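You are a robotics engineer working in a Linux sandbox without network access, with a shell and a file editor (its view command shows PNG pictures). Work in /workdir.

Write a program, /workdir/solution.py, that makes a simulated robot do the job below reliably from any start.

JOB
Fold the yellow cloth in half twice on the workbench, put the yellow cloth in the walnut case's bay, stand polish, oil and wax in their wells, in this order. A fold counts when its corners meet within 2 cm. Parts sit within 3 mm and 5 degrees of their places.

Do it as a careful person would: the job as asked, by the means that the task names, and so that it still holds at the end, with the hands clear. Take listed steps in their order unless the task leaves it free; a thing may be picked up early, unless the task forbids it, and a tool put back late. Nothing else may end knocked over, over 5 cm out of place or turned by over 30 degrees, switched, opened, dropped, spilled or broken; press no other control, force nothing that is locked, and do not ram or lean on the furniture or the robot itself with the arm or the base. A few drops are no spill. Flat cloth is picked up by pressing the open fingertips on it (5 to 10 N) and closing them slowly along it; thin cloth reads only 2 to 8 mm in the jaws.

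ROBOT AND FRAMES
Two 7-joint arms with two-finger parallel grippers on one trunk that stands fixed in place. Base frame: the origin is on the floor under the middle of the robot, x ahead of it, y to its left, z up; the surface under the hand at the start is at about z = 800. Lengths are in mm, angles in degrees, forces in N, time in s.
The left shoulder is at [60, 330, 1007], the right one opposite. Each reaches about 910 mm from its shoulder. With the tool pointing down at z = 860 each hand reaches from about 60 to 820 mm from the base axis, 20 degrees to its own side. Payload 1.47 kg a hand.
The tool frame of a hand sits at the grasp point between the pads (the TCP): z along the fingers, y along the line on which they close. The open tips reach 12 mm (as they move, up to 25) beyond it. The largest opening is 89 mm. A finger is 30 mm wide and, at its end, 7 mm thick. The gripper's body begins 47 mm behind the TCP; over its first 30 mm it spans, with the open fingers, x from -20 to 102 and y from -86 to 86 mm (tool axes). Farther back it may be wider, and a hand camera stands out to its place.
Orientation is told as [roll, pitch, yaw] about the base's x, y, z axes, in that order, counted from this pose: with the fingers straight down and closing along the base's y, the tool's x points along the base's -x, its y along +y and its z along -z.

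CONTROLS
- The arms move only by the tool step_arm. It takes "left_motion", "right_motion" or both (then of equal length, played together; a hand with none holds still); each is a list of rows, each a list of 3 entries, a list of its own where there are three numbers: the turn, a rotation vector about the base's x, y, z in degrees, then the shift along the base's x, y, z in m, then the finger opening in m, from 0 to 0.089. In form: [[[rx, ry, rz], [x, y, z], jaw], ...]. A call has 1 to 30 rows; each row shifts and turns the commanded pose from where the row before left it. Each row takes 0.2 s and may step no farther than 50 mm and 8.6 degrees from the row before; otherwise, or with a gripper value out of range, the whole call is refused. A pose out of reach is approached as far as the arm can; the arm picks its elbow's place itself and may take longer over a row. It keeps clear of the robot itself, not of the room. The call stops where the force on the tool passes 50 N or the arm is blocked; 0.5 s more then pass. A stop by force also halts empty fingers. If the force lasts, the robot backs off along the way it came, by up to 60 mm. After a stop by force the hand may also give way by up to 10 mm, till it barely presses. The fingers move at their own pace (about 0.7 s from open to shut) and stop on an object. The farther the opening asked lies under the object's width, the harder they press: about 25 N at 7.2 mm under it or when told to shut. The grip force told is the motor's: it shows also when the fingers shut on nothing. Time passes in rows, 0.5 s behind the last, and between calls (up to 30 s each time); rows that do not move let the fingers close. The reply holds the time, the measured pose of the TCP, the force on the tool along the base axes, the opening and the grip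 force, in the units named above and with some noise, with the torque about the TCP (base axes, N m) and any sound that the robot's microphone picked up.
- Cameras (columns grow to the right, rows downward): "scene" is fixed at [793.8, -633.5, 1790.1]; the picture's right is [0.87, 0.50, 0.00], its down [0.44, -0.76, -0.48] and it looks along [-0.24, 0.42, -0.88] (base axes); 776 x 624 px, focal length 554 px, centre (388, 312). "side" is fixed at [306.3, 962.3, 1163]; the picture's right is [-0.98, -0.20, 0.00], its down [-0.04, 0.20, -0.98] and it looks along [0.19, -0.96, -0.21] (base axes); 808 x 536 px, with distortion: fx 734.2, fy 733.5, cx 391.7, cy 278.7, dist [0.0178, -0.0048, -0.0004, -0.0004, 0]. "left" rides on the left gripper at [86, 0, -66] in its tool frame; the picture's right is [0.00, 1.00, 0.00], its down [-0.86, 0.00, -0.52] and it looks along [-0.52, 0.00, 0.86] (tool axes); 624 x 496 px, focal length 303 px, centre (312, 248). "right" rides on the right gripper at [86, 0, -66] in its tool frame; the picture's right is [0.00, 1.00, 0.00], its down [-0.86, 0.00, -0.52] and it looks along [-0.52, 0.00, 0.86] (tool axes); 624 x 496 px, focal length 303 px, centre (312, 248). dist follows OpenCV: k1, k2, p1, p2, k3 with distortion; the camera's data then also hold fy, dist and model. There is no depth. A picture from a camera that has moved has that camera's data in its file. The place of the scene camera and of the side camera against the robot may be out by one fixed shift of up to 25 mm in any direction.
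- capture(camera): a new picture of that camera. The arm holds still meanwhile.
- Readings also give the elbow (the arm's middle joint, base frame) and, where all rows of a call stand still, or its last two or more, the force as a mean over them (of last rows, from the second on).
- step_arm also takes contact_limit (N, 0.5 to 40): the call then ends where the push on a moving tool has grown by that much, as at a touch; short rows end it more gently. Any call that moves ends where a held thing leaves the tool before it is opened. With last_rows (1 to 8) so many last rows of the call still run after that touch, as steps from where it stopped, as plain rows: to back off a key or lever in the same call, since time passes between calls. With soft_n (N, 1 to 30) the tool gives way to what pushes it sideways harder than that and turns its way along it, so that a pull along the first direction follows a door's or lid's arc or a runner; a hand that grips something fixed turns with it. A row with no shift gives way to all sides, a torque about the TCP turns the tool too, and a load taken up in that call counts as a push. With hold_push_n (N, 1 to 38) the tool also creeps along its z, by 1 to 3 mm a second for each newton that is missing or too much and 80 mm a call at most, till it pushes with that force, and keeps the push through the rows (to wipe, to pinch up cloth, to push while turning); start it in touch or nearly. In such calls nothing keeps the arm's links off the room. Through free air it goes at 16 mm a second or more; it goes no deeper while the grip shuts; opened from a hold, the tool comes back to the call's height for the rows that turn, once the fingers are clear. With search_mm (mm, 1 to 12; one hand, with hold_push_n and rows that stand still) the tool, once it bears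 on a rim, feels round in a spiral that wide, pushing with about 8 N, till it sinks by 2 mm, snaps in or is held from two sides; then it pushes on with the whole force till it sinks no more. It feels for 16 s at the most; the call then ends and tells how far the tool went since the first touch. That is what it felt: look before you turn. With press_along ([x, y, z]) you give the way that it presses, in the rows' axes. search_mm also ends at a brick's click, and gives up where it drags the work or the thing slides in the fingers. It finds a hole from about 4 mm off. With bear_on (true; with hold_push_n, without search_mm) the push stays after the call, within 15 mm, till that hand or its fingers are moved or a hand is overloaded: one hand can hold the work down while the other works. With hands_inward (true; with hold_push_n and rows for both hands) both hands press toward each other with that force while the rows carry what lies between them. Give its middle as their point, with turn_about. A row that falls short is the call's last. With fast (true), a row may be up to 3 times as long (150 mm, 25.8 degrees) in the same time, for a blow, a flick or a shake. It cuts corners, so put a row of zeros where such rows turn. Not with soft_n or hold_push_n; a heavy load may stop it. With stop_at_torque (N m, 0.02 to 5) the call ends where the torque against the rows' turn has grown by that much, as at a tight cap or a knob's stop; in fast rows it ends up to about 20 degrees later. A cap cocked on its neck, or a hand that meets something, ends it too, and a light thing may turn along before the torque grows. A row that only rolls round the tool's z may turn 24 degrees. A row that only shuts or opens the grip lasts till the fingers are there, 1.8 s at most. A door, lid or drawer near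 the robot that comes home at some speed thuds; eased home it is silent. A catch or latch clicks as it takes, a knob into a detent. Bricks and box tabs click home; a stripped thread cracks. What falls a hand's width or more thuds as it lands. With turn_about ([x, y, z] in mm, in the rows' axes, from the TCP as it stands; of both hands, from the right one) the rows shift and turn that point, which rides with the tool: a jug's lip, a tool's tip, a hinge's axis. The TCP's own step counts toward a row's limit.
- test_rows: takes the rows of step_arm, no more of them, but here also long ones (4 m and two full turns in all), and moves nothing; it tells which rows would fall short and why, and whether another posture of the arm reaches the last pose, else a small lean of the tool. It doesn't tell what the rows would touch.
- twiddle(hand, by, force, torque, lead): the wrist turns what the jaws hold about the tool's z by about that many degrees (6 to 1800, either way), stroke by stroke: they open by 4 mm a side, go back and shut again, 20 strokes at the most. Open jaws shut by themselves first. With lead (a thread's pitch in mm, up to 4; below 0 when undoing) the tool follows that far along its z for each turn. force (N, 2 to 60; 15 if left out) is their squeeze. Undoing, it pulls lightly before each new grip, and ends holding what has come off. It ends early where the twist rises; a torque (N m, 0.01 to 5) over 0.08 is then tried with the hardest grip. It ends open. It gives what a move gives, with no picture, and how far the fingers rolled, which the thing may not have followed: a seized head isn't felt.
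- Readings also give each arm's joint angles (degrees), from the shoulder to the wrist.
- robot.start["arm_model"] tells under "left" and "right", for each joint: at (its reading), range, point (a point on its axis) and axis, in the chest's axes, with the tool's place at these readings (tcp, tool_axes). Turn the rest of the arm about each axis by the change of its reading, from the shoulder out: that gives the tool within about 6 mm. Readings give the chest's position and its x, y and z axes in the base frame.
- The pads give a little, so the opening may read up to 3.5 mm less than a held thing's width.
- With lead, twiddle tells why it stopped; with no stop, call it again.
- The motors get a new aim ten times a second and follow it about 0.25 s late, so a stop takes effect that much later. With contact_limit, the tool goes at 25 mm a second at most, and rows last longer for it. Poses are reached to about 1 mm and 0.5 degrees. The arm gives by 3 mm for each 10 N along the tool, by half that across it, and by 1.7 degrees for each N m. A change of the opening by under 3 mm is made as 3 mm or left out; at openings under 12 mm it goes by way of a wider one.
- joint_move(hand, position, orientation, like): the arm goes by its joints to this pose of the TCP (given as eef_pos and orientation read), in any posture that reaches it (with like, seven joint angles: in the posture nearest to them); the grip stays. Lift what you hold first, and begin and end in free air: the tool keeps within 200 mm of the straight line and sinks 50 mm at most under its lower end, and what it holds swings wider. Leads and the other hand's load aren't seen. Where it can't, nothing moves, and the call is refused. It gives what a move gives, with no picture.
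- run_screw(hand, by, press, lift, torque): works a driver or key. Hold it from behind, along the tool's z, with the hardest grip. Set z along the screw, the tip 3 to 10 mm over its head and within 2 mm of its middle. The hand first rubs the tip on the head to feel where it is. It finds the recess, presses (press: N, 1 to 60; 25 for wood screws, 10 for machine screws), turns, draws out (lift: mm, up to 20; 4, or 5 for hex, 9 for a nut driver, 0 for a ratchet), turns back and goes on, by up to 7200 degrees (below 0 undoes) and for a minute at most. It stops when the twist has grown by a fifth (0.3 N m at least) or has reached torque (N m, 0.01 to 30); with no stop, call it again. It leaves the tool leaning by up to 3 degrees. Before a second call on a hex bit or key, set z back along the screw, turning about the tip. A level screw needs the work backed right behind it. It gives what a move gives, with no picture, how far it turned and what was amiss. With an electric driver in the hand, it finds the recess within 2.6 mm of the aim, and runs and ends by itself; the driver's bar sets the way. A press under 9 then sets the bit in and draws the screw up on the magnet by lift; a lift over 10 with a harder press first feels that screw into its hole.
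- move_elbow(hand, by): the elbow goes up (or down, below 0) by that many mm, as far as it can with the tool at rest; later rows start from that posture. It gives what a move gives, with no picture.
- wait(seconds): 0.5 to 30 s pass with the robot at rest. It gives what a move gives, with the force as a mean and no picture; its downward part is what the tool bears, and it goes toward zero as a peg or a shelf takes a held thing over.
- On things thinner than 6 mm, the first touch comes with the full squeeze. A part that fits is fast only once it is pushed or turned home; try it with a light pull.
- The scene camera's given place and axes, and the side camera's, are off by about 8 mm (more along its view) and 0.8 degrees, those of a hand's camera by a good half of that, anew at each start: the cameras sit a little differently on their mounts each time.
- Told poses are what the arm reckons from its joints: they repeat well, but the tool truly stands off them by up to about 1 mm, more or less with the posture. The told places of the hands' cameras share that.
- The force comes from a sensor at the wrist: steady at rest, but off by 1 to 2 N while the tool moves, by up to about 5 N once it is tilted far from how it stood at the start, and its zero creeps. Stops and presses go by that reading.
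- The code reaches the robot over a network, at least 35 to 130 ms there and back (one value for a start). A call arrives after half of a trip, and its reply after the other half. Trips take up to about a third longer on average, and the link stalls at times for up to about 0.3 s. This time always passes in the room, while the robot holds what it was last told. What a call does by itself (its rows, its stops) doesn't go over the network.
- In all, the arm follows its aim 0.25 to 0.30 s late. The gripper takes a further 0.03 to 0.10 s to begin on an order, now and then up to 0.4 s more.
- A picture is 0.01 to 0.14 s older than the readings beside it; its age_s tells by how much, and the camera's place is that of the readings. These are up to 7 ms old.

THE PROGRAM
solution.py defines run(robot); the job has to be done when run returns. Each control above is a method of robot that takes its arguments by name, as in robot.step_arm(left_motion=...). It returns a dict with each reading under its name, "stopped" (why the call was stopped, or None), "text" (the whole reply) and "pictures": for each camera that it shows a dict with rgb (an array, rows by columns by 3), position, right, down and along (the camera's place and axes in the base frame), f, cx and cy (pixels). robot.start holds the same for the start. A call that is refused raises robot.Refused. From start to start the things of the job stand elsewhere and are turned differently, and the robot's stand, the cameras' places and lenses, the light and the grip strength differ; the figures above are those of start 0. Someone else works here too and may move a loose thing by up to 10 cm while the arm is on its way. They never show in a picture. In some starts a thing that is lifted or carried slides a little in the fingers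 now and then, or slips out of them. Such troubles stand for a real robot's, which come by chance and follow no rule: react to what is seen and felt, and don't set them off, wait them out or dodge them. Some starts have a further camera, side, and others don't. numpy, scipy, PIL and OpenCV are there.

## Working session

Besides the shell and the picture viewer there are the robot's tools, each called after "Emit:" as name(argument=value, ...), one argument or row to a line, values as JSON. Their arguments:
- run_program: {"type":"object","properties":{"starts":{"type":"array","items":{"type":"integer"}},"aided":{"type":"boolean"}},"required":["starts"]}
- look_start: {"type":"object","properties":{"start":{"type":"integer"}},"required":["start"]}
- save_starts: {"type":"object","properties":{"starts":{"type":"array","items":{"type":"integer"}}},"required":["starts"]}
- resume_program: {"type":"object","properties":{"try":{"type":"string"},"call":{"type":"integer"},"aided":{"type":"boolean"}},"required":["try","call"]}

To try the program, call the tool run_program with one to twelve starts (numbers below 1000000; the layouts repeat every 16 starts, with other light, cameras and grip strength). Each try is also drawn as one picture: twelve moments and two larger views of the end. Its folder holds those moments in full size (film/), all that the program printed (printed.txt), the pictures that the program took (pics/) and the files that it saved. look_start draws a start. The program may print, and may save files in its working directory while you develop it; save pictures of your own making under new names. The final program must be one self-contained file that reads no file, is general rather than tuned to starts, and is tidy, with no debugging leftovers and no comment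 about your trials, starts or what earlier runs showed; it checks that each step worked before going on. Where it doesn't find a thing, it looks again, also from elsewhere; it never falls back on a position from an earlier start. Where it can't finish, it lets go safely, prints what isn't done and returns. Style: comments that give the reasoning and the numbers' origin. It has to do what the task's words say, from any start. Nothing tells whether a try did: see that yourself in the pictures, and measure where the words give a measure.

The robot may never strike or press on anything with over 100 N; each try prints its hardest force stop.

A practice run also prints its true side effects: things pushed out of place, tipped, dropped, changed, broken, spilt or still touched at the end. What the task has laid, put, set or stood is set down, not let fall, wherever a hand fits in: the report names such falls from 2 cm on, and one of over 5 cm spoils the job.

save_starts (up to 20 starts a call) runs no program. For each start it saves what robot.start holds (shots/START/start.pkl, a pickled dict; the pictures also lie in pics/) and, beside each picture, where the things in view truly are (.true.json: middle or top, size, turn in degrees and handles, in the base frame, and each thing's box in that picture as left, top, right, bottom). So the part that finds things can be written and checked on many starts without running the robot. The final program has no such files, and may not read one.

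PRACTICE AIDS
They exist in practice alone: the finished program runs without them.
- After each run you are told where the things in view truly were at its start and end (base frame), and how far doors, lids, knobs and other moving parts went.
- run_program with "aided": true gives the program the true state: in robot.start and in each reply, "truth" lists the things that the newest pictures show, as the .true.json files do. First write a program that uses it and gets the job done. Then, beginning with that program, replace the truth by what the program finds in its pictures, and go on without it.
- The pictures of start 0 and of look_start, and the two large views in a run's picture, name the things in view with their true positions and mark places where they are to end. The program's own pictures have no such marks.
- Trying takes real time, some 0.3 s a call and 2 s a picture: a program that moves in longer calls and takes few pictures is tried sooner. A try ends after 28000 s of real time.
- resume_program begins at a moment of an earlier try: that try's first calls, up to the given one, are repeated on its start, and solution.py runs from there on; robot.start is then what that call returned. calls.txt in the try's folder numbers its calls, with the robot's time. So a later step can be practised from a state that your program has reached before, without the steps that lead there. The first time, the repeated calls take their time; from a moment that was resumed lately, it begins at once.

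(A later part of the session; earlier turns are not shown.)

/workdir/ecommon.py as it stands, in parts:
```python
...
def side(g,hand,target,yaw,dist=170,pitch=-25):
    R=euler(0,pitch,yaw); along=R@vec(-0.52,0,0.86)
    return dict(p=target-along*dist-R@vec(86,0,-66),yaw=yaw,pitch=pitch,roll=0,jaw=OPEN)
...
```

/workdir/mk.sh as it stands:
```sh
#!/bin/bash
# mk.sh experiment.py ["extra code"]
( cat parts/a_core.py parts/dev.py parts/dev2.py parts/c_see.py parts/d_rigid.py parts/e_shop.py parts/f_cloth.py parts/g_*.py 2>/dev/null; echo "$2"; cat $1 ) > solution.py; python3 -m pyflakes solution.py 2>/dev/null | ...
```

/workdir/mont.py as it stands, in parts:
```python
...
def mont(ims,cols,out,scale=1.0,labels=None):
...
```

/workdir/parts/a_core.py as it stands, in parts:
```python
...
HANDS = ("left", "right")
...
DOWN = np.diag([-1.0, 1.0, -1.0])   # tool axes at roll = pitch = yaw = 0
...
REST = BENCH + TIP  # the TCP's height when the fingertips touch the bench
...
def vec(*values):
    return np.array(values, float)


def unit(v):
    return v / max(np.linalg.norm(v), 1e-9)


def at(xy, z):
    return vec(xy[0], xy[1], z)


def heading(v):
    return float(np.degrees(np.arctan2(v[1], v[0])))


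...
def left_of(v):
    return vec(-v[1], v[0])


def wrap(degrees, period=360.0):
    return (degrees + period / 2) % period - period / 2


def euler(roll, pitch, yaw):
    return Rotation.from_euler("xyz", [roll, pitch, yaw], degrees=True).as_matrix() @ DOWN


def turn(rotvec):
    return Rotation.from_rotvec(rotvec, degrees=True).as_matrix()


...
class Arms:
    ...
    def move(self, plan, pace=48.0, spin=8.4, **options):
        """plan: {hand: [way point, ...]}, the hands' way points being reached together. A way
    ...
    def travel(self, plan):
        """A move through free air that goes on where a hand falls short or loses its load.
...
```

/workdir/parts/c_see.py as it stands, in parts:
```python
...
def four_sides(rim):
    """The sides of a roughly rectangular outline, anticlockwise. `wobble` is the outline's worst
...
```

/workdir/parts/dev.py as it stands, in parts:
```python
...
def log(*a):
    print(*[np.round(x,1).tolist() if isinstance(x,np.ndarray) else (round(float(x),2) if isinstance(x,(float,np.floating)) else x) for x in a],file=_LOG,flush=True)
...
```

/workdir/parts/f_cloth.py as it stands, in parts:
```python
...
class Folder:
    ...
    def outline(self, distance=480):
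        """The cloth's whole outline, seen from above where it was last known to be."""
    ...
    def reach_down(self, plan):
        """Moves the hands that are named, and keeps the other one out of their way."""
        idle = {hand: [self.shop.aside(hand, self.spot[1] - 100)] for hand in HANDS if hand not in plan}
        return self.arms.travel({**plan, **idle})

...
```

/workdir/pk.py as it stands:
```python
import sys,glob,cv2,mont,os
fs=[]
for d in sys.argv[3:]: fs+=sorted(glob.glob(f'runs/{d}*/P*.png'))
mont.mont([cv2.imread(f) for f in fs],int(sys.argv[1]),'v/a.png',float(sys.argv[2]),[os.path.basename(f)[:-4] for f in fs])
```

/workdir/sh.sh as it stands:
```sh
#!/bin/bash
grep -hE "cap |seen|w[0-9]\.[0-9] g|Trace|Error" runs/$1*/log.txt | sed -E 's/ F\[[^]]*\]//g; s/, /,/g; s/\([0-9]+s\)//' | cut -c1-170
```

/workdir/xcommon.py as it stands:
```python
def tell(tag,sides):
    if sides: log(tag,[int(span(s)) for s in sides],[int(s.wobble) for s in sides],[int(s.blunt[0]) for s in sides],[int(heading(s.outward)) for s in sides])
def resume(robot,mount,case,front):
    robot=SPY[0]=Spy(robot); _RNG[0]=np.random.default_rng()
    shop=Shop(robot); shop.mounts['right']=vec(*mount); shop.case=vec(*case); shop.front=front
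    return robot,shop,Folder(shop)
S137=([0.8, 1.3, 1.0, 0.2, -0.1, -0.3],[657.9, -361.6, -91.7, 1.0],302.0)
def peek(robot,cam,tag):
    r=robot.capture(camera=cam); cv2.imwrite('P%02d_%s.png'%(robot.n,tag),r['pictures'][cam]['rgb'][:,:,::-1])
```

Emit:
resume_program(
  try="021_start137",
  call=98,
  aided=true,
)

```text
start 137: the program ran to its end; ended at 231 s after 13 calls; force stops 0; side effects: none; picture: runs/023_start137/film.png
truly, at the start (base frame, mm): yellow cloth middle [680.0, 196.0, 823.0], its own corners [[731.0, 216.0, 801.0], [656.0, 312.0, 801.0], [735.0, 246.0, 824.0], [640.0, 72.0, 805.0]], 21% lying open; workbench top [560.0, -130.0, 802.0], turned -90.0 degrees; walnut case's bay top [659.0, -322.0, 812.0], turned -92.0 degrees; walnut case middle [657.0, -362.0, 818.0], turned -92.0 degrees; guitar polish bottle middle [724.0, -559.0, 854.0], turned -88.0 degrees; fretboard oil bottle middle [649.0, -557.0, 846.0], turned -85.0 degrees; fret wax tin middle [574.0, -555.0, 822.0], turned -92.0 degrees; left bench drawer middle [522.0, 100.0, 678.0], slid to 0.0 (shut 0.0, open 340.0); black neck bolt middle [841.0, -28.0, 840.0], turned -100.0 degrees
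truly, at the end (base frame, mm): yellow cloth middle [491.0, -6.0, 811.0], its own corners [[403.0, 65.0, 808.0], [429.0, 58.0, 802.0], [477.0, 76.0, 812.0], [428.0, 36.0, 801.0]], 26% lying open; workbench top [560.0, -130.0, 802.0], turned -90.0 degrees; walnut case's bay top [659.0, -322.0, 812.0], turned -92.0 degrees; walnut case middle [657.0, -362.0, 818.0], turned -92.0 degrees; guitar polish bottle middle [724.0, -559.0, 854.0], turned -88.0 degrees; fretboard oil bottle middle [649.0, -557.0, 846.0], turned -85.0 degrees; fret wax tin middle [574.0, -555.0, 822.0], turned -92.0 degrees; vise jaw middle [308.0, 480.0, 858.0], slid to 80.0 (shut 0.0, open 90.0); vise handle middle [221.0, 480.0, 840.0], turned to 7200.0 degrees (shut 0.0, open 8100.0); left bench drawer middle [522.0, 100.0, 678.0], slid to 0.0 (shut 0.0, open 340.0)
truly, parts that move: left bench drawer slides from 0 (shut) to 340 (open) mm: 0 at the start, 0 to 0 on the way, 0 at the end; vise jaw slides from 0 (shut) to 90 (open) mm: 80 at the start, 80 to 80 on the way, 80 at the end; vise handle turns from 0 (shut) to 8100 (open) degrees: 7200 at the start, 7200 to 7200 on the way, 7200 at the end
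```

```bash
cd /workdir && ./sh.sh 023; cp runs/023*/L00.png runs/023_start137/P99_end.png; python3 pk.py 4 0.7 023
```

```text
#1 t=209.8 r[480.0,-48.5,894.9] [0,0,92] w6.8 g16| 
#4 cap left [[349,21,806],[365,28,804],[578,37,805],[577,38,804]] 0.33 898.0
#5 t=219.3 l[476.5,58.6,842.4] [0,-15,-88] w3.2 g6| 
#6 cap left [[362,29,806],[386,38,804],[563,48,806],[565,46,805]] 0.3 898.0
#7 t=221.3 l[476.0,58.6,960.1] [0,-15,-88] w3.2 g6| r[479.7,-49.1,959.6] [0,0,92] w6.8 g17| 
#8 cap left [[435,58,826],[431,38,857],[484,53,851],[461,42,846]] 0.12 986.0
#9 t=223.2 l[321.0,53.7,984.4] [0,-15,-90] w3.2 g7| r[321.4,-54.0,984.6] [0,0,90] w6.8 g17| 
#10 t=226.5 l[522.0,53.4,833.0] [0,-15,-90] w3.6 g8| r[522.4,-54.0,833.2] [0,0,90] w7.2 g18| 
#13 cap right [[403,65,808],[429,58,802],[477,76,812],[428,36,801]] 0.26 844.0
seen2 [142,157,130,170] [0,8,7,11] [1,8,2,11] [178,-87,-7,88]
```

View /workdir/v/a.png

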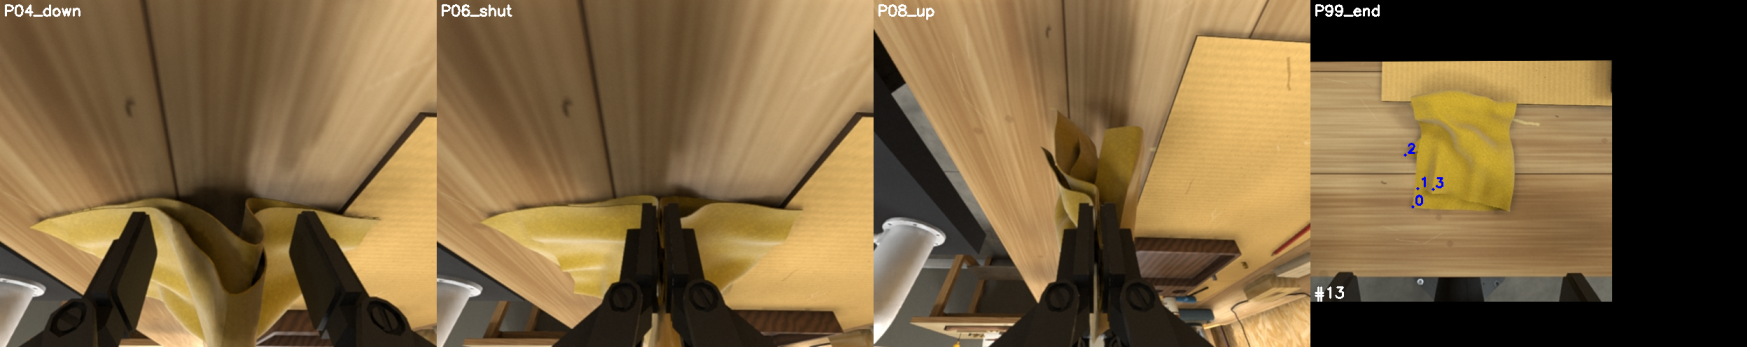

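```bash
cd /workdir && wc -l e*.py | tail -16; grep -il "scoop\|straddl" *.py old/* ; for f in e3 e4 e5 e6 e7; do echo "--- $f"; cut -c1-200 $f.py | head -30; done
```

```text
   19 e1.py
   21 e10.py
   21 e11.py
   11 e12.py
   16 e13.py
   17 e2.py
   55 e3.py
   25 e4.py
   18 e5.py
   13 e6.py
   16 e7.py
   21 e8.py
   26 e9.py
   55 ecommon.py
  334 total
--- e3
def yellowness(rgb):
    L=np.log(cv2.GaussianBlur(rgb.astype(np.float32),(0,0),0.8)+4)
    f=3*L[...,1]-L[...,2]-2*L[...,0]
    return np.where(rgb[...,1]>35,f,0).astype(np.float32)
def cam_pose(target,height,yaw,pitch):
    # TCP pose such that the camera is straight above target
    return at(target,BENCH+height)-euler(0,pitch,yaw)@vec(86,0,-66)
def look(g,hand,c,height=500,name=None,others={}):
    yaw=g.yaw_for(hand,c,0,90,)
    g.move({hand:[dict(p=cam_pose(c,height,yaw,17),yaw=yaw,pitch=17,roll=0,jaw=OPEN)],**others})
    v=View(g.robot.capture(camera=hand)['pictures'][hand])
    G=Grid(c,320); f=G.draw(v,803,yellowness(v.rgb))
    m=cv2.morphologyEx((f>0.33).astype(np.uint8),cv2.MORPH_CLOSE,np.ones((7,7)))
    cs=cv2.findContours(m,cv2.RETR_EXTERNAL,cv2.CHAIN_APPROX_NONE)[0]
    k=max(cs,key=cv2.contourArea)
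    if name:
        im=G.draw(v,803)[:,:,::-1].copy()
        for i,q in enumerate(g.robot.corners()): cv2.putText(im,str(i),tuple(G.cells(q).astype(int)+[3,-3]),0,0.6,(255,0,0),2); cv2.circle(im,tuple(G.cells(q).astype(int)),2,(255,0,0),-1)
        cv2.imwrite(name+'.png',im)
    return G.places(k[:,0])
def inward(o,v):
    n=o[np.linalg.norm(o-v,axis=1)<45]; return unit(n.mean(0)-v)
def pinch(g,spots,w=40,inset=18):
    P={h:v+d*inset for h,(v,d) in spots.items()}
    g.move({h:[dict(p=at(P[h],900),yaw=g.yaw_for(h,P[h],heading(spots[h][1])+90,prefer=azimuth(h,P[h])+180),pitch=0,jaw=w),dict(z=842)] for h in spots})
    for h in spots:
        g.move({h:[dict(z=815,pace=5)]},contact_limit=4)
    g.move({h:[dict(z=max(g.aim[h][2]-2.5,822)),dict(jaw=0,rows=6),dict(rows=1)] for h in spots})
def run(robot):
    robot=Spy(robot); g=Arms(robot); T=robot.T
--- e4
def pinch2(g,spots,w=50,inset=22,press=3.0):
    P={h:v+d*inset for h,(v,d) in spots.items()}
    g.move({h:[dict(p=at(P[h],880),yaw=g.yaw_for(h,P[h],heading(spots[h][1])+90,prefer=azimuth(h,P[h])+180),pitch=0,roll=0,jaw=w),dict(z=838)] for h in spots})
    for h in spots:
        g.move({h:[dict(z=815,pace=3)]},contact_limit=4)
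    g.move({h:[dict(z=g.aim[h][2]-press),dict(rows=1)] for h in spots})
    g.move({h:[dict(jaw=14,rows=3)] for h in spots})
    g.move({h:[dict(jaw=0)] for h in spots})
    g.move({h:[dict(z=g.aim[h][2]+5)] for h in spots})
def run(robot):
    robot=Spy(robot); g=Arms(robot)
    x0=250; c=vec(x0+215,140)
    robot.capture(camera='left'); C=robot.corners()[:,:2]; m=C.mean(0)
    pinch2(g,{'left':(C[0],unit(m-C[0])),'right':(C[1],unit(m-C[1]))})
    L=np.linalg.norm(g.aim['left'][:2]-g.aim['right'][:2])
    dy=90-heading(g.aim['left'][:2]-g.aim['right'][:2])
    log('L',L,'dy',dy)
    pl={}
    for h,s in (('left',1),('right',-1)):
        y=c[1]+s*(L+4)/2
        pl[h]=[dict(p=vec(480,y,1130)),dict(p=vec(x0+10,y,1150),yaw=g.aim[h][5]+dy),dict(rows=2),dict(p=vec(x0+40,y,1080),pace=30),dict(p=vec(x0+300,y,860),pace=35),dict(p=vec(x0+350,y,840),pace=25),d
    g.move(pl)
    robot.capture(camera='left');robot.capture(camera='right')
    g.move({h:[dict(jaw=40),dict(z=900)] for h in HANDS})
    look(g,'left',c,500,'L3',{'right':[dict(p=vec(330,-300,1050))]})
--- e5
def run(robot):
    robot=Spy(robot); g=Arms(robot)
    x0=250; c=vec(x0+215,140)
    robot.capture(camera='left'); C=robot.corners()[:,:2]; m=C.mean(0)
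    e=unit(C[3]-C[2]); n=-left_of(e)
    pinch2(g,{'left':(C[3]-e*20,n),'right':(C[2]+e*20,n)},w=40,inset=17)
    robot.capture(camera='left');robot.capture(camera='right')
    L=np.linalg.norm(g.aim['left'][:2]-g.aim['right'][:2])
    dy=90-heading(g.aim['left'][:2]-g.aim['right'][:2])
    log('L',L,'dy',dy)
    pl={}
    for h,s in (('left',1),('right',-1)):
        y=c[1]+s*(L+2)/2
        pl[h]=[dict(p=vec(480,y,1130),yaw=g.aim[h][5]+dy),dict(p=vec(x0+400,y,1140)),dict(rows=2),dict(p=vec(x0+370,y,1075),pace=30),dict(p=vec(x0+130,y,865),pace=35),dict(p=vec(x0+70,y,850),pace=25),
    g.move(pl)
    robot.capture(camera='left');robot.capture(camera='right')
    g.move({h:[dict(jaw=40),dict(z=900)] for h in HANDS})
    look(g,'left',c,500,'L3',{'right':[dict(p=vec(330,-300,1050))]})
--- e6
def run(robot):
    robot=Spy(robot); g=Arms(robot)
    x0=250; c=vec(x0+215,140)
    robot.capture(camera='left'); C=robot.corners()[:,:2]; m=C.mean(0)
    C[3]+=vec(0,10)
    e=unit(C[0]-C[1]); n=left_of(e)
    pinch2(g,{'left':(C[0]-e*16,n),'right':(C[1]+e*16,n)},w=36,inset=15)
    robot.capture(camera='left');robot.capture(camera='right')
    g.move({'left':arc(g.aim['left'][:2],C[3]-e*16-n*10,835,840,105),'right':arc(g.aim['right'][:2],C[2]+e*16-n*10,835,840,105)})
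    robot.capture(camera='left');robot.capture(camera='right'); robot.capture(camera='side')
    g.move({h:[dict(jaw=40),dict(z=900)] for h in HANDS})
    look(g,'left',c-vec(100,0),330,'L3',{'right':[dict(p=vec(330,-300,1050))]}); report(g)
    robot.capture(camera='side')
--- e7
def run(robot):
    robot=Spy(robot); g=Arms(robot)
    x0=250; c=vec(x0+215,140)
    robot.capture(camera='left'); C=robot.corners()[:,:2]; m=C.mean(0)
    C[3]+=vec(-4,10)
    a,b=(C[0]+C[1])/2,(C[2]+C[3])/2; e=unit(a-b)
    P={'left':a-e*17,'right':b+e*17}
    pinch3(g,P,{'left':g.yaw_for('left',a,heading(e)+180,360),'right':g.yaw_for('right',b,heading(e),360)})
    robot.capture(camera='left');robot.capture(camera='right')
    d=left_of(e)
    g.move({h:[dict(p=at(P[h]-d*0,995)),dict(p=at(P[h]-d*80,995)),dict(rows=3)] for h in P})
    robot.capture(camera='side')
    g.move({h:[dict(p=at(P[h]-d*50,960),pace=15),dict(p=at(P[h]+d*70,850),pace=25),dict(p=at(P[h]+d*110,834),pace=20)] for h in P})
    robot.capture(camera='left');robot.capture(camera='right')
    g.move({h:[dict(jaw=40),dict(z=900)] for h in HANDS})
    look(g,'left',c,400,'L3',{'right':[dict(p=vec(330,-300,1050))]}); report(g)
```

```bash
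cd /workdir && cat >> xcommon.py <<'E'

def tilted(toward,lean,yaw):
    axes=turn(at(-left_of(toward),0)*lean)@euler(0,0,yaw)
    roll,pitch,y=Rotation.from_matrix(axes@DOWN).as_euler('xyz',degrees=True)
    return dict(roll=roll,pitch=pitch,yaw=yaw+wrap(y-yaw)),axes
def scoop(f,hems,inward,yaws,W=56,outside=8,lean=4,push=6):
    arms=f.arms; plan={}
    for h,q in hems.items():
        o,axes=tilted(inward,lean,yaws[h]); p=at(q+inward*(W/2-outside),800)-22*axes[:,2]
        plan[h]=[dict(o,p=at(p,890),jaw=W),dict(z=836,pace=28)]
    f.reach_down(plan)
    arms.move({h:[dict(rows=6)] for h in hems},hold_push_n=push)
    n=int((W-8)/8)
    arms.move({h:[dict(p=arms.aim[h][:3]+at(inward*min(4*(k+1),W/2-1.5),0),jaw=max(W-8*k,0) if k<=n else 0) for k in range(n+3)] for h in hems},hold_push_n=push)
E
cat > x4.py <<'E'
def run(robot):
    robot,shop,f=resume(robot,*S137); arms=f.arms
    f.place=vec(475,0); sides=four_sides(f.outline(380)); tell('seen1',sides)
    near,far=(max(sides,key=lambda side:sign*side.outward[0]) for sign in (-1,1))
    a=unit(near.end-near.start); inward=-near.outward
    hems=dict(left=near.start+a*12,right=near.end-a*14); goals=dict(left=far.end+a*12,right=far.start-a*14)
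    line=heading(-a)
    scoop(f,hems,inward,dict(left=line+180,right=line)); peek(robot,'left','shut')
    arms.move({h:[dict(z=850,pace=10)] for h in HANDS}); peek(robot,'left','up')
    plan={}
    for h in HANDS:
        s=arms.aim[h][:2].copy(); e=goals[h]-inward*50
        plan[h]=[dict(p=at(s+(e-s)*(1-np.cos(t))/2,REST+14+75*np.sin(t)),pace=20) for t in np.radians([35,60,90,120,150,180])]
    arms.travel(plan); peek(robot,'left','there')
    arms.move({h:[dict(jaw=60,p=arms.aim[h][:3]+at(inward*28,0),rows=3),dict(z=900,pace=20)] for h in HANDS}); peek(robot,'left','open')
    f.place=vec(550,0)
    log('FOLD2'); sides=four_sides(f.outline(320)); tell('seen2',sides)
E
./mk.sh x4.py "$(cat xcommon.py)"
cat > sh.sh <<'E'
#!/bin/bash
grep -hE "cap |seen|w[0-9]\.[0-9] g|Trace|Error|force|block" runs/$1*/log.txt | sed -E 's/ F\[[^]]*\]//g; s/, /,/g; s/\([0-9]+s\)//' | cut -c1-170
d=$(ls -d runs/$1*|head -1); l=$(ls $d/L*.png|tail -1); cp $l $d/P99_end.png; python3 pk.py ${2:-5} ${3:-0.6} $1
E
```

```text
(no output)
```

Emit:
resume_program(
  try="021_start137",
  call=87,
  aided=true,
)

```text
start 137: the program ran to its end; ended at 221 s after 16 calls; force stops 0; side effects: none; picture: runs/024_start137/film.png
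truly, at the start (base frame, mm): yellow cloth middle [680.0, 196.0, 823.0], its own corners [[731.0, 216.0, 801.0], [656.0, 312.0, 801.0], [735.0, 246.0, 824.0], [640.0, 72.0, 805.0]], 21% lying open; workbench top [560.0, -130.0, 802.0], turned -90.0 degrees; walnut case's bay top [659.0, -322.0, 812.0], turned -92.0 degrees; walnut case middle [657.0, -362.0, 818.0], turned -92.0 degrees; guitar polish bottle middle [724.0, -559.0, 854.0], turned -88.0 degrees; fretboard oil bottle middle [649.0, -557.0, 846.0], turned -85.0 degrees; fret wax tin middle [574.0, -555.0, 822.0], turned -92.0 degrees; left bench drawer middle [522.0, 100.0, 678.0], slid to 0.0 (shut 0.0, open 340.0); black neck bolt middle [841.0, -28.0, 840.0], turned -100.0 degrees
truly, at the end (base frame, mm): yellow cloth middle [555.0, -4.0, 807.0], its own corners [[587.0, 55.0, 829.0], [622.0, 65.0, 822.0], [626.0, 71.0, 806.0], [620.0, 69.0, 804.0]], 26% lying open; workbench top [560.0, -130.0, 802.0], turned -90.0 degrees; walnut case's bay top [659.0, -322.0, 812.0], turned -92.0 degrees; walnut case middle [657.0, -362.0, 818.0], turned -92.0 degrees; guitar polish bottle middle [724.0, -559.0, 854.0], turned -88.0 degrees; fretboard oil bottle middle [649.0, -557.0, 846.0], turned -85.0 degrees; fret wax tin middle [574.0, -555.0, 822.0], turned -92.0 degrees; vise jaw middle [308.0, 480.0, 858.0], slid to 80.0 (shut 0.0, open 90.0); vise handle middle [221.0, 480.0, 840.0], turned to 7200.0 degrees (shut 0.0, open 8100.0); left bench drawer middle [522.0, 100.0, 678.0], slid to 0.0 (shut 0.0, open 340.0); black neck bolt middle [841.0, -28.0, 840.0], turned -100.0 degrees; mahogany trial block middle [841.0, -28.0, 818.0], turned -100.0 degrees; cardboard sheet middle [721.0, -284.0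, 802.0], turned -91.0 degrees
truly, parts that move: left bench drawer slides from 0 (shut) to 340 (open) mm: 0 at the start, 0 to 0 on the way, 0 at the end; vise jaw slides from 0 (shut) to 90 (open) mm: 80 at the start, 80 to 80 on the way, 80 at the end; vise handle turns from 0 (shut) to 8100 (open) degrees: 7200 at the start, 7200 to 7200 on the way, 7200 at the end
```

```bash
cd /workdir && ./sh.sh 024 3 0.8
```

```text
#2 cap right [[324,60,803],[331,72,806],[626,73,805],[620,70,804]] 0.5 818.0
seen1 [147,302,139,294] [0,1,0,1] [0,4,6,1] [0,91,-177,-90]
#5 t=207.7 l[373.4,61.3,826.0] [4,0,-87] w2.5 g28| r[377.2,-51.5,825.8] [-4,0,93] w2.9 g10| 
#6 cap left [[375,62,801],[374,73,804],[626,72,805],[620,69,804]] 0.43 825.0
#7 t=209.1 l[371.6,61.7,851.8] [4,0,-87] w2.5 g28| r[376.9,-52.0,851.2] [-4,0,93] w2.9 g11| 
#8 cap left [[373,62,826],[372,73,830],[626,72,805],[620,69,804]] 0.43 851.0
#9 t=212.9 l[578.0,59.4,839.5] [4,0,-87] w2.5 g28| r[577.5,-57.0,840.7] [-4,0,93] w2.9 g11| 
#10 t=213.8 l[577.8,59.4,839.5] [4,0,-87] w2.5 g28| r[577.3,-56.9,840.7] [-4,0,93] w2.9 g11| 
#11 t=214.6 l[577.9,58.3,839.5] [4,0,-87] w2.5 g27| r[576.6,-59.0,839.4] [-4,0,93] w2.9 g10| 
#12 cap left [[579,59,814],[578,70,818],[626,71,805],[620,69,804]] 0.25 839.0
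#14 cap left [[587,55,829],[622,65,822],[626,71,806],[620,69,804]] 0.26 830.0
#16 cap right [[587,55,829],[622,65,822],[626,71,806],[620,69,804]] 0.26 830.0
seen2 [143,145,147,158] [2,0,17,0] [4,2,3,9] [92,179,-92,1]
```

View /workdir/v/a.png

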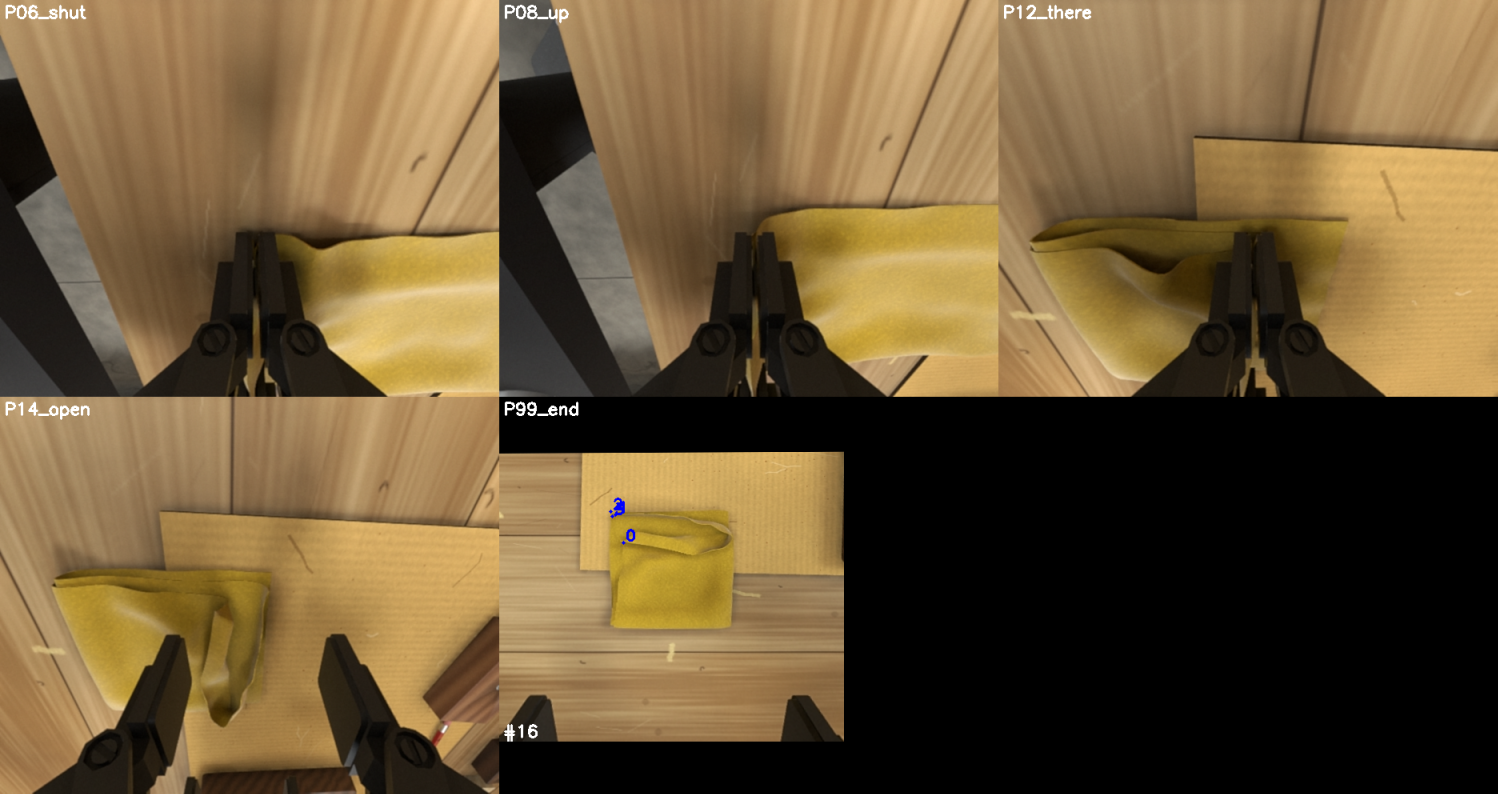

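```bash
cd /workdir && cat >> xcommon.py <<'E'
def fold(f,sides,toward,layers,W=56,short=50,H=11,sweep=55,pic=False):
    arms=f.arms
    first,last=(max(sides,key=lambda side:sign*side.outward@toward) for sign in (-1,1))
    a=unit(first.end-first.start); b=unit(last.end-last.start); inward=-first.outward
    pairs=sorted([(first.start+a*13,last.end-b*13),(first.end-a*13,last.start+b*13)],key=lambda p:-p[0]@vec(1,1))
    hems={h:p[0] for h,p in zip(HANDS,pairs)}; goals={h:p[1] for h,p in zip(HANDS,pairs)}
    line=heading(hems['left']-hems['right']); log('M%d'%layers)
    scoop(f,hems,inward,dict(left=line+180,right=line+180*(layers==1)),W=W,lean=2*layers)
    plan={}
    for h in HANDS:
        s=arms.aim[h][:2].copy(); e=goals[h]-last.outward*short
        plan[h]=[dict(z=845,pace=12)]+[dict(p=at(s+(e-s)*(1-np.cos(t))/2,REST+H+78*np.sin(t)),pace=20) for t in np.radians([35,60,90,120,150,180])]
    arms.move(plan)
    if pic: peek(f.shop.robot,'left','there')
    arms.move({h:[dict(jaw=30,p=arms.aim[h][:3]+at(inward*13,0),rows=2),dict(p=arms.aim[h][:3]+at(inward*(13+sweep),0),pace=7),dict(z=900,pace=25)] for h in HANDS})
    if pic: peek(f.shop.robot,'left','open')
    log('FOLD')
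E
cat > x4.py <<'E'
def run(robot):
    robot,shop,f=resume(robot,*S137); arms=f.arms
    f.place=vec(490,50); sides=four_sides(f.outline()); tell('seen0',sides)
    fold(f,sides,vec(0,1),1,H=9,pic=True)
    f.place=f.place+vec(0,70); sides=four_sides(f.outline(400)); tell('seen1',sides); os.system('cp L01.png P50_one.png')
    fold(f,sides,vec(-1,0),2,pic=True)
    f.place=f.place+vec(-70,0); sides=four_sides(f.outline(320)); tell('seen2',sides)
import os
E
sed -i "s/; os.system('cp L01.png P50_one.png')//; /^import os/d" x4.py
./mk.sh x4.py "$(cat xcommon.py)"
sed -i 's/l=$(ls $d\/L\*.png|tail -1); cp $l $d\/P99_end.png;/for l in $d\/L*.png; do cp $l $d\/P9_$(basename $l); done;/' sh.sh; cat sh.sh | tail -1
```

```text
d=$(ls -d runs/$1*|head -1); for l in $d/L*.png; do cp $l $d/P9_$(basename $l); done; python3 pk.py ${2:-5} ${3:-0.6} $1
```

Emit:
resume_program(
  try="020_start137",
  call=75,
  aided=true,
)

```text
start 137: the program ran to its end; ended at 204 s after 20 calls; force stops 0; side effects: none; picture: runs/025_start137/film.png
truly, at the start (base frame, mm): yellow cloth middle [680.0, 196.0, 823.0], its own corners [[731.0, 216.0, 801.0], [656.0, 312.0, 801.0], [735.0, 246.0, 824.0], [640.0, 72.0, 805.0]], 21% lying open; workbench top [560.0, -130.0, 802.0], turned -90.0 degrees; walnut case's bay top [659.0, -322.0, 812.0], turned -92.0 degrees; walnut case middle [657.0, -362.0, 818.0], turned -92.0 degrees; guitar polish bottle middle [724.0, -559.0, 854.0], turned -88.0 degrees; fretboard oil bottle middle [649.0, -557.0, 846.0], turned -85.0 degrees; fret wax tin middle [574.0, -555.0, 822.0], turned -92.0 degrees; left bench drawer middle [522.0, 100.0, 678.0], slid to 0.0 (shut 0.0, open 340.0); black neck bolt middle [841.0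, -28.0, 840.0], turned -100.0 degrees
truly, at the end (base frame, mm): yellow cloth middle [396.0, 120.0, 805.0], its own corners [[317.0, 138.0, 813.0], [331.0, 132.0, 803.0], [333.0, 193.0, 801.0], [334.0, 186.0, 817.0]], 25% lying open; workbench top [560.0, -130.0, 802.0], turned -90.0 degrees; walnut case's bay top [659.0, -322.0, 812.0], turned -92.0 degrees; walnut case middle [657.0, -362.0, 818.0], turned -92.0 degrees; guitar polish bottle middle [724.0, -559.0, 854.0], turned -88.0 degrees; fretboard oil bottle middle [649.0, -557.0, 846.0], turned -85.0 degrees; fret wax tin middle [574.0, -555.0, 822.0], turned -92.0 degrees; vise jaw middle [308.0, 480.0, 858.0], slid to 80.0 (shut 0.0, open 90.0); left bench drawer middle [522.0, 100.0, 678.0], slid to 0.0 (shut 0.0, open 340.0); vise handle middle [221.0, 480.0, 840.0], turned to 7200.0 degrees (shut 0.0, open 8100.0)
truly, parts that move: left bench drawer slides from 0 (shut) to 340 (open) mm: 0 at the start, 0 to 0 on the way, 0 at the end; vise jaw slides from 0 (shut) to 90 (open) mm: 80 at the start, 80 to 80 on the way, 80 at the end; vise handle turns from 0 (shut) to 8100 (open) degrees: 7200 at the start, 7200 to 7200 on the way, 7200 at the end
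```

```bash
cd /workdir && ./sh.sh 025 4 0.7
```

```text
#1 t=164.1 l[330.9,380.5,1079.7] [0,0,-90] w0.0 g23| r[426.9,50.7,1191.2] [0,17,-180] w88.9 g0| 
#2 cap right [[636,-92,804],[344,-94,804],[341,197,801],[632,199,804]] 0.97 810.0
seen0 [285,291,292,288] [2,1,2,3] [0,2,4,2] [0,90,-178,-88]
#5 t=173.2 l[625.1,-43.1,829.7] [-2,0,-179] w10.4 g27| r[361.1,-46.2,825.4] [-2,0,-179] w2.2 g28| 
#6 t=177.6 l[621.1,149.4,832.4] [-2,0,-179] w10.4 g27| r[354.1,149.9,834.8] [-2,0,-179] w2.2 g29| 
#7 cap left [[632,149,808],[344,149,816],[344,200,801],[633,199,803]] 0.51 832.0
#9 cap left [[632,191,802],[343,147,805],[341,195,801],[623,240,803]] 0.5 816.0
#11 cap right [[632,191,802],[343,147,805],[341,195,801],[623,240,803]] 0.5 816.0
seen1 [143,287,144,294] [2,0,4,1] [2,1,6,4] [11,99,-170,-80]
#14 t=192.5 l[578.3,212.4,825.6] [-4,0,-78] w2.5 g27| r[604.4,100.7,829.0] [3,-1,102] w2.9 g26| 
#15 t=196.8 l[387.3,184.7,836.7] [-4,0,-78] w2.5 g27| r[407.3,69.6,837.1] [4,0,102] w2.9 g26| 
#16 cap left [[409,146,833],[346,140,809],[341,193,801],[383,197,813]] 0.24 841.0
#18 cap left [[317,138,813],[331,132,803],[333,193,801],[334,186,817]] 0.25 830.0
#20 cap left [[317,138,813],[331,132,803],[333,193,801],[334,186,817]] 0.25 830.0
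seen2 [148,147,149,150] [0,13,1,0] [0,13,14,0] [92,179,-88,0]
```

View /workdir/v/a.png

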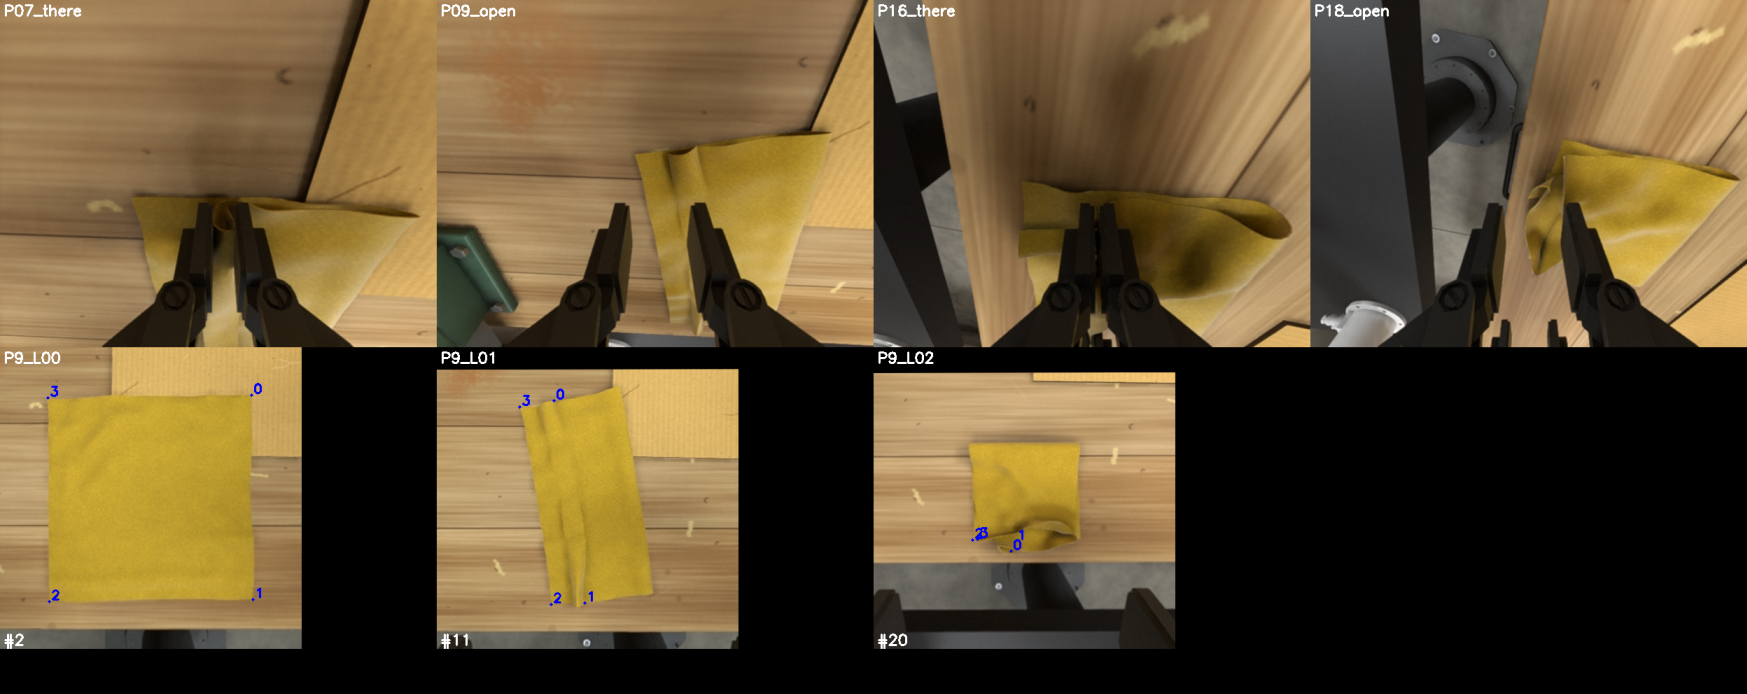

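```bash
cd /workdir && python3 - <<'E'
import glob,json,cv2,mont
rows=[]
for s in range(16):
    f=glob.glob(f'shots/{s}/pics/*scene.true.json')
    if not f: continue
    T=json.load(open(f[0])); T=T if isinstance(T,list) else T.get('things',T)
    c=[t for t in T if t['name']=='walnut case'][0]; m=c.get('middle')
    near=[(t['name'],[int(a-b) for a,b in zip((t.get('middle') or t.get('top'))[:2],m[:2])]) for t in T if t['name'] not in('walnut case',) and (t.get('middle') or t.get('top')) and (t.get('middle') or t.get('top'))[0]<m[0]-110 and (t.get('middle') or t.get('top'))[2]>799]
    if s in (0,3,7,9,12): print(s,m,near)
    rows.append((m[1],s))
rows.sort(); print(rows)
mont.mont([cv2.imread(glob.glob(f'shots/{s}/pics/*scene.png')[0]) for _,s in (rows[0],rows[-1])],2,'v/a.png',1.0,['',''])
E
grep -n "def fold_once" -A22 old/f_cloth_020.py
```

```text
280:    def fold_once(self, sides):
281-        """Lifts the cloth by the middles of its left and right hem, so that both halves hang, and
282-        draws them onto the bench together."""
283-        spots = {}
284-        for hand in HANDS:
285-            side = max(sides, key=lambda side: outward_of(hand) * side.outward[1])
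286-            spots[hand] = (side.start + side.end) / 2 - side.outward * 18
287-        line = heading(spots["left"] - spots["right"])
288-        log('M1')  #D
289-        if not self.pinch(spots, {hand: self.arms.yaw_for(hand, spots[hand], line, prefer=line + flip)
290-                                  for hand, flip in zip(HANDS, (180, 0))}, 40):
291-            return False
292-        self.swing(vec(self.shop.front - GAP, max(self.edge + 130, 0)), 985)
293-        self.draw_on(HANDS, 130, GAP + 185)
294-        self.let_go(HANDS)
295-        self.place = np.mean(self.held, 0) - vec(60, 0)
296-        return True
297-
298-    def fold_again(self, sides):
299-        """Lifts the folded cloth by the middle of its fold. With the hand leaned by 45 degrees both
300-        halves hang flat against each other, the four corners together at the bottom."""
301-        arms, fold = self.arms, max(sides, key=lambda side: side.outward[0])
302-        redraw(c2=[(44, 18), (60, 18), (76, 18), (60, 12)], lean=[45])  #DTraceback (most recent call last):
  File "<stdin>", line 8, in <module>
TypeError: 'NoneType' object is not subscriptable
```

View /workdir/v/a.png

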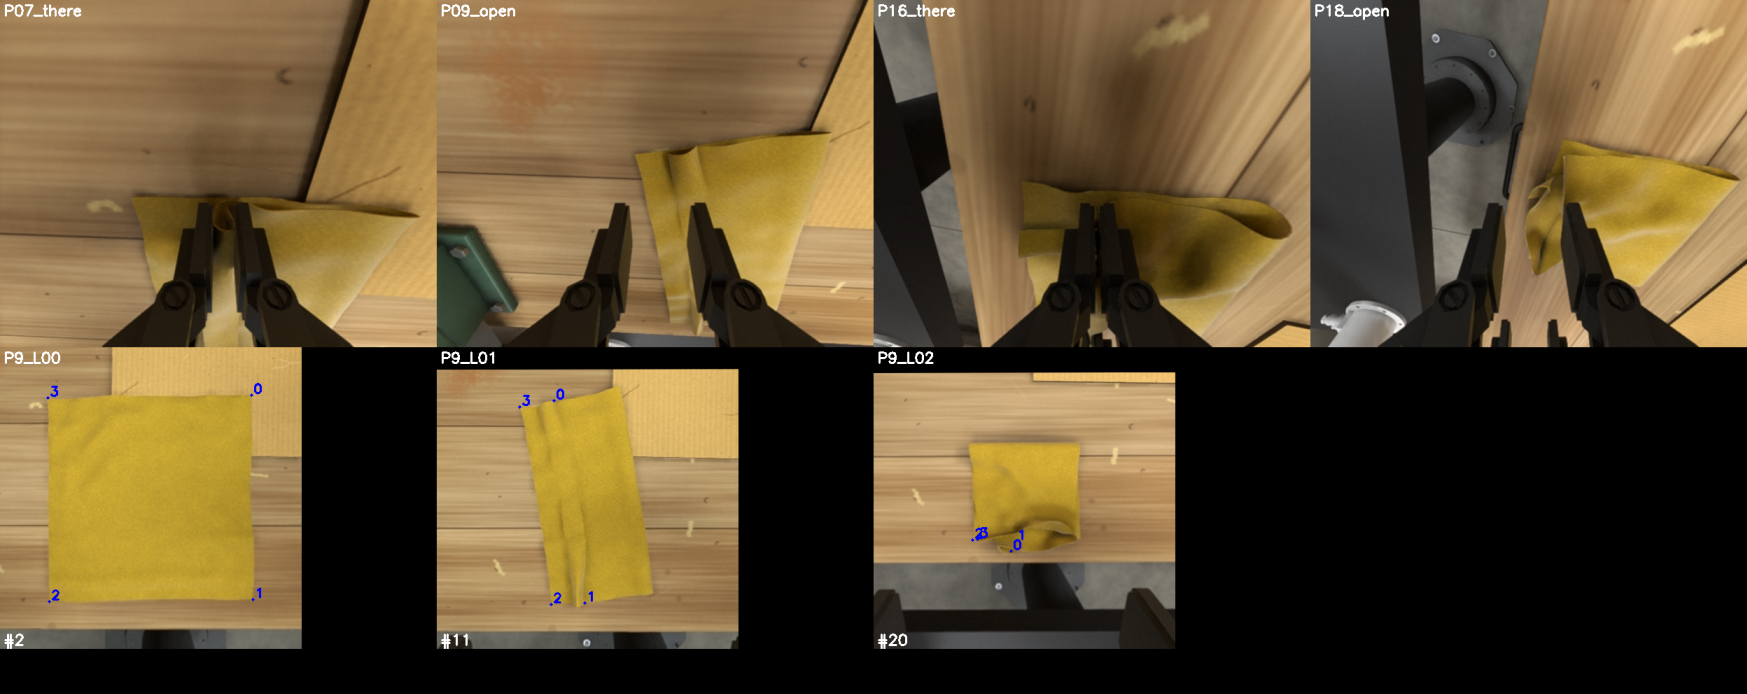

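```bash
cd /workdir && python3 - <<'E'
import glob,json,cv2,mont
rows=[]
for s in range(16):
    f=glob.glob(f'shots/{s}/pics/*scene.true.json')
    if not f: continue
    T=json.load(open(f[0])); T=T if isinstance(T,list) else T.get('things',T)
    P=lambda t:[v for k,v in t.items() if k.startswith(('middle','top','cent')) and isinstance(v,list)][0]
    m=P([t for t in T if t['name']=='walnut case'][0])
    near=[(t['name'],[int(a-b) for a,b in zip(P(t)[:2],m[:2])]) for t in T if P(t)[0]<m[0]-110 and P(t)[2]>799]
    if s in (0,7,12): print(s,m,near)
    rows.append((m[1],s))
rows.sort(); print(rows)
mont.mont([cv2.imread(glob.glob(f'shots/{s}/pics/*scene.png')[0]) for _,s in (rows[-1],)],1,'v/b.png',1.0,[''])
E
```

```text
0 [558.0, -314.0, 818.0] []
7 [617.0, -308.0, 818.0] []
12 [570.0, -357.0, 818.0] []
[(-362.0, 9), (-357.0, 12), (-350.0, 5), (-314.0, 0), (-308.0, 7), (-283.0, 8), (-280.0, 10), (-265.0, 1), (-251.0, 15), (-232.0, 14), (-224.0, 2), (-224.0, 3), (-223.0, 6), (-217.0, 11), (-206.0, 13), (-76.0, 4)]
```

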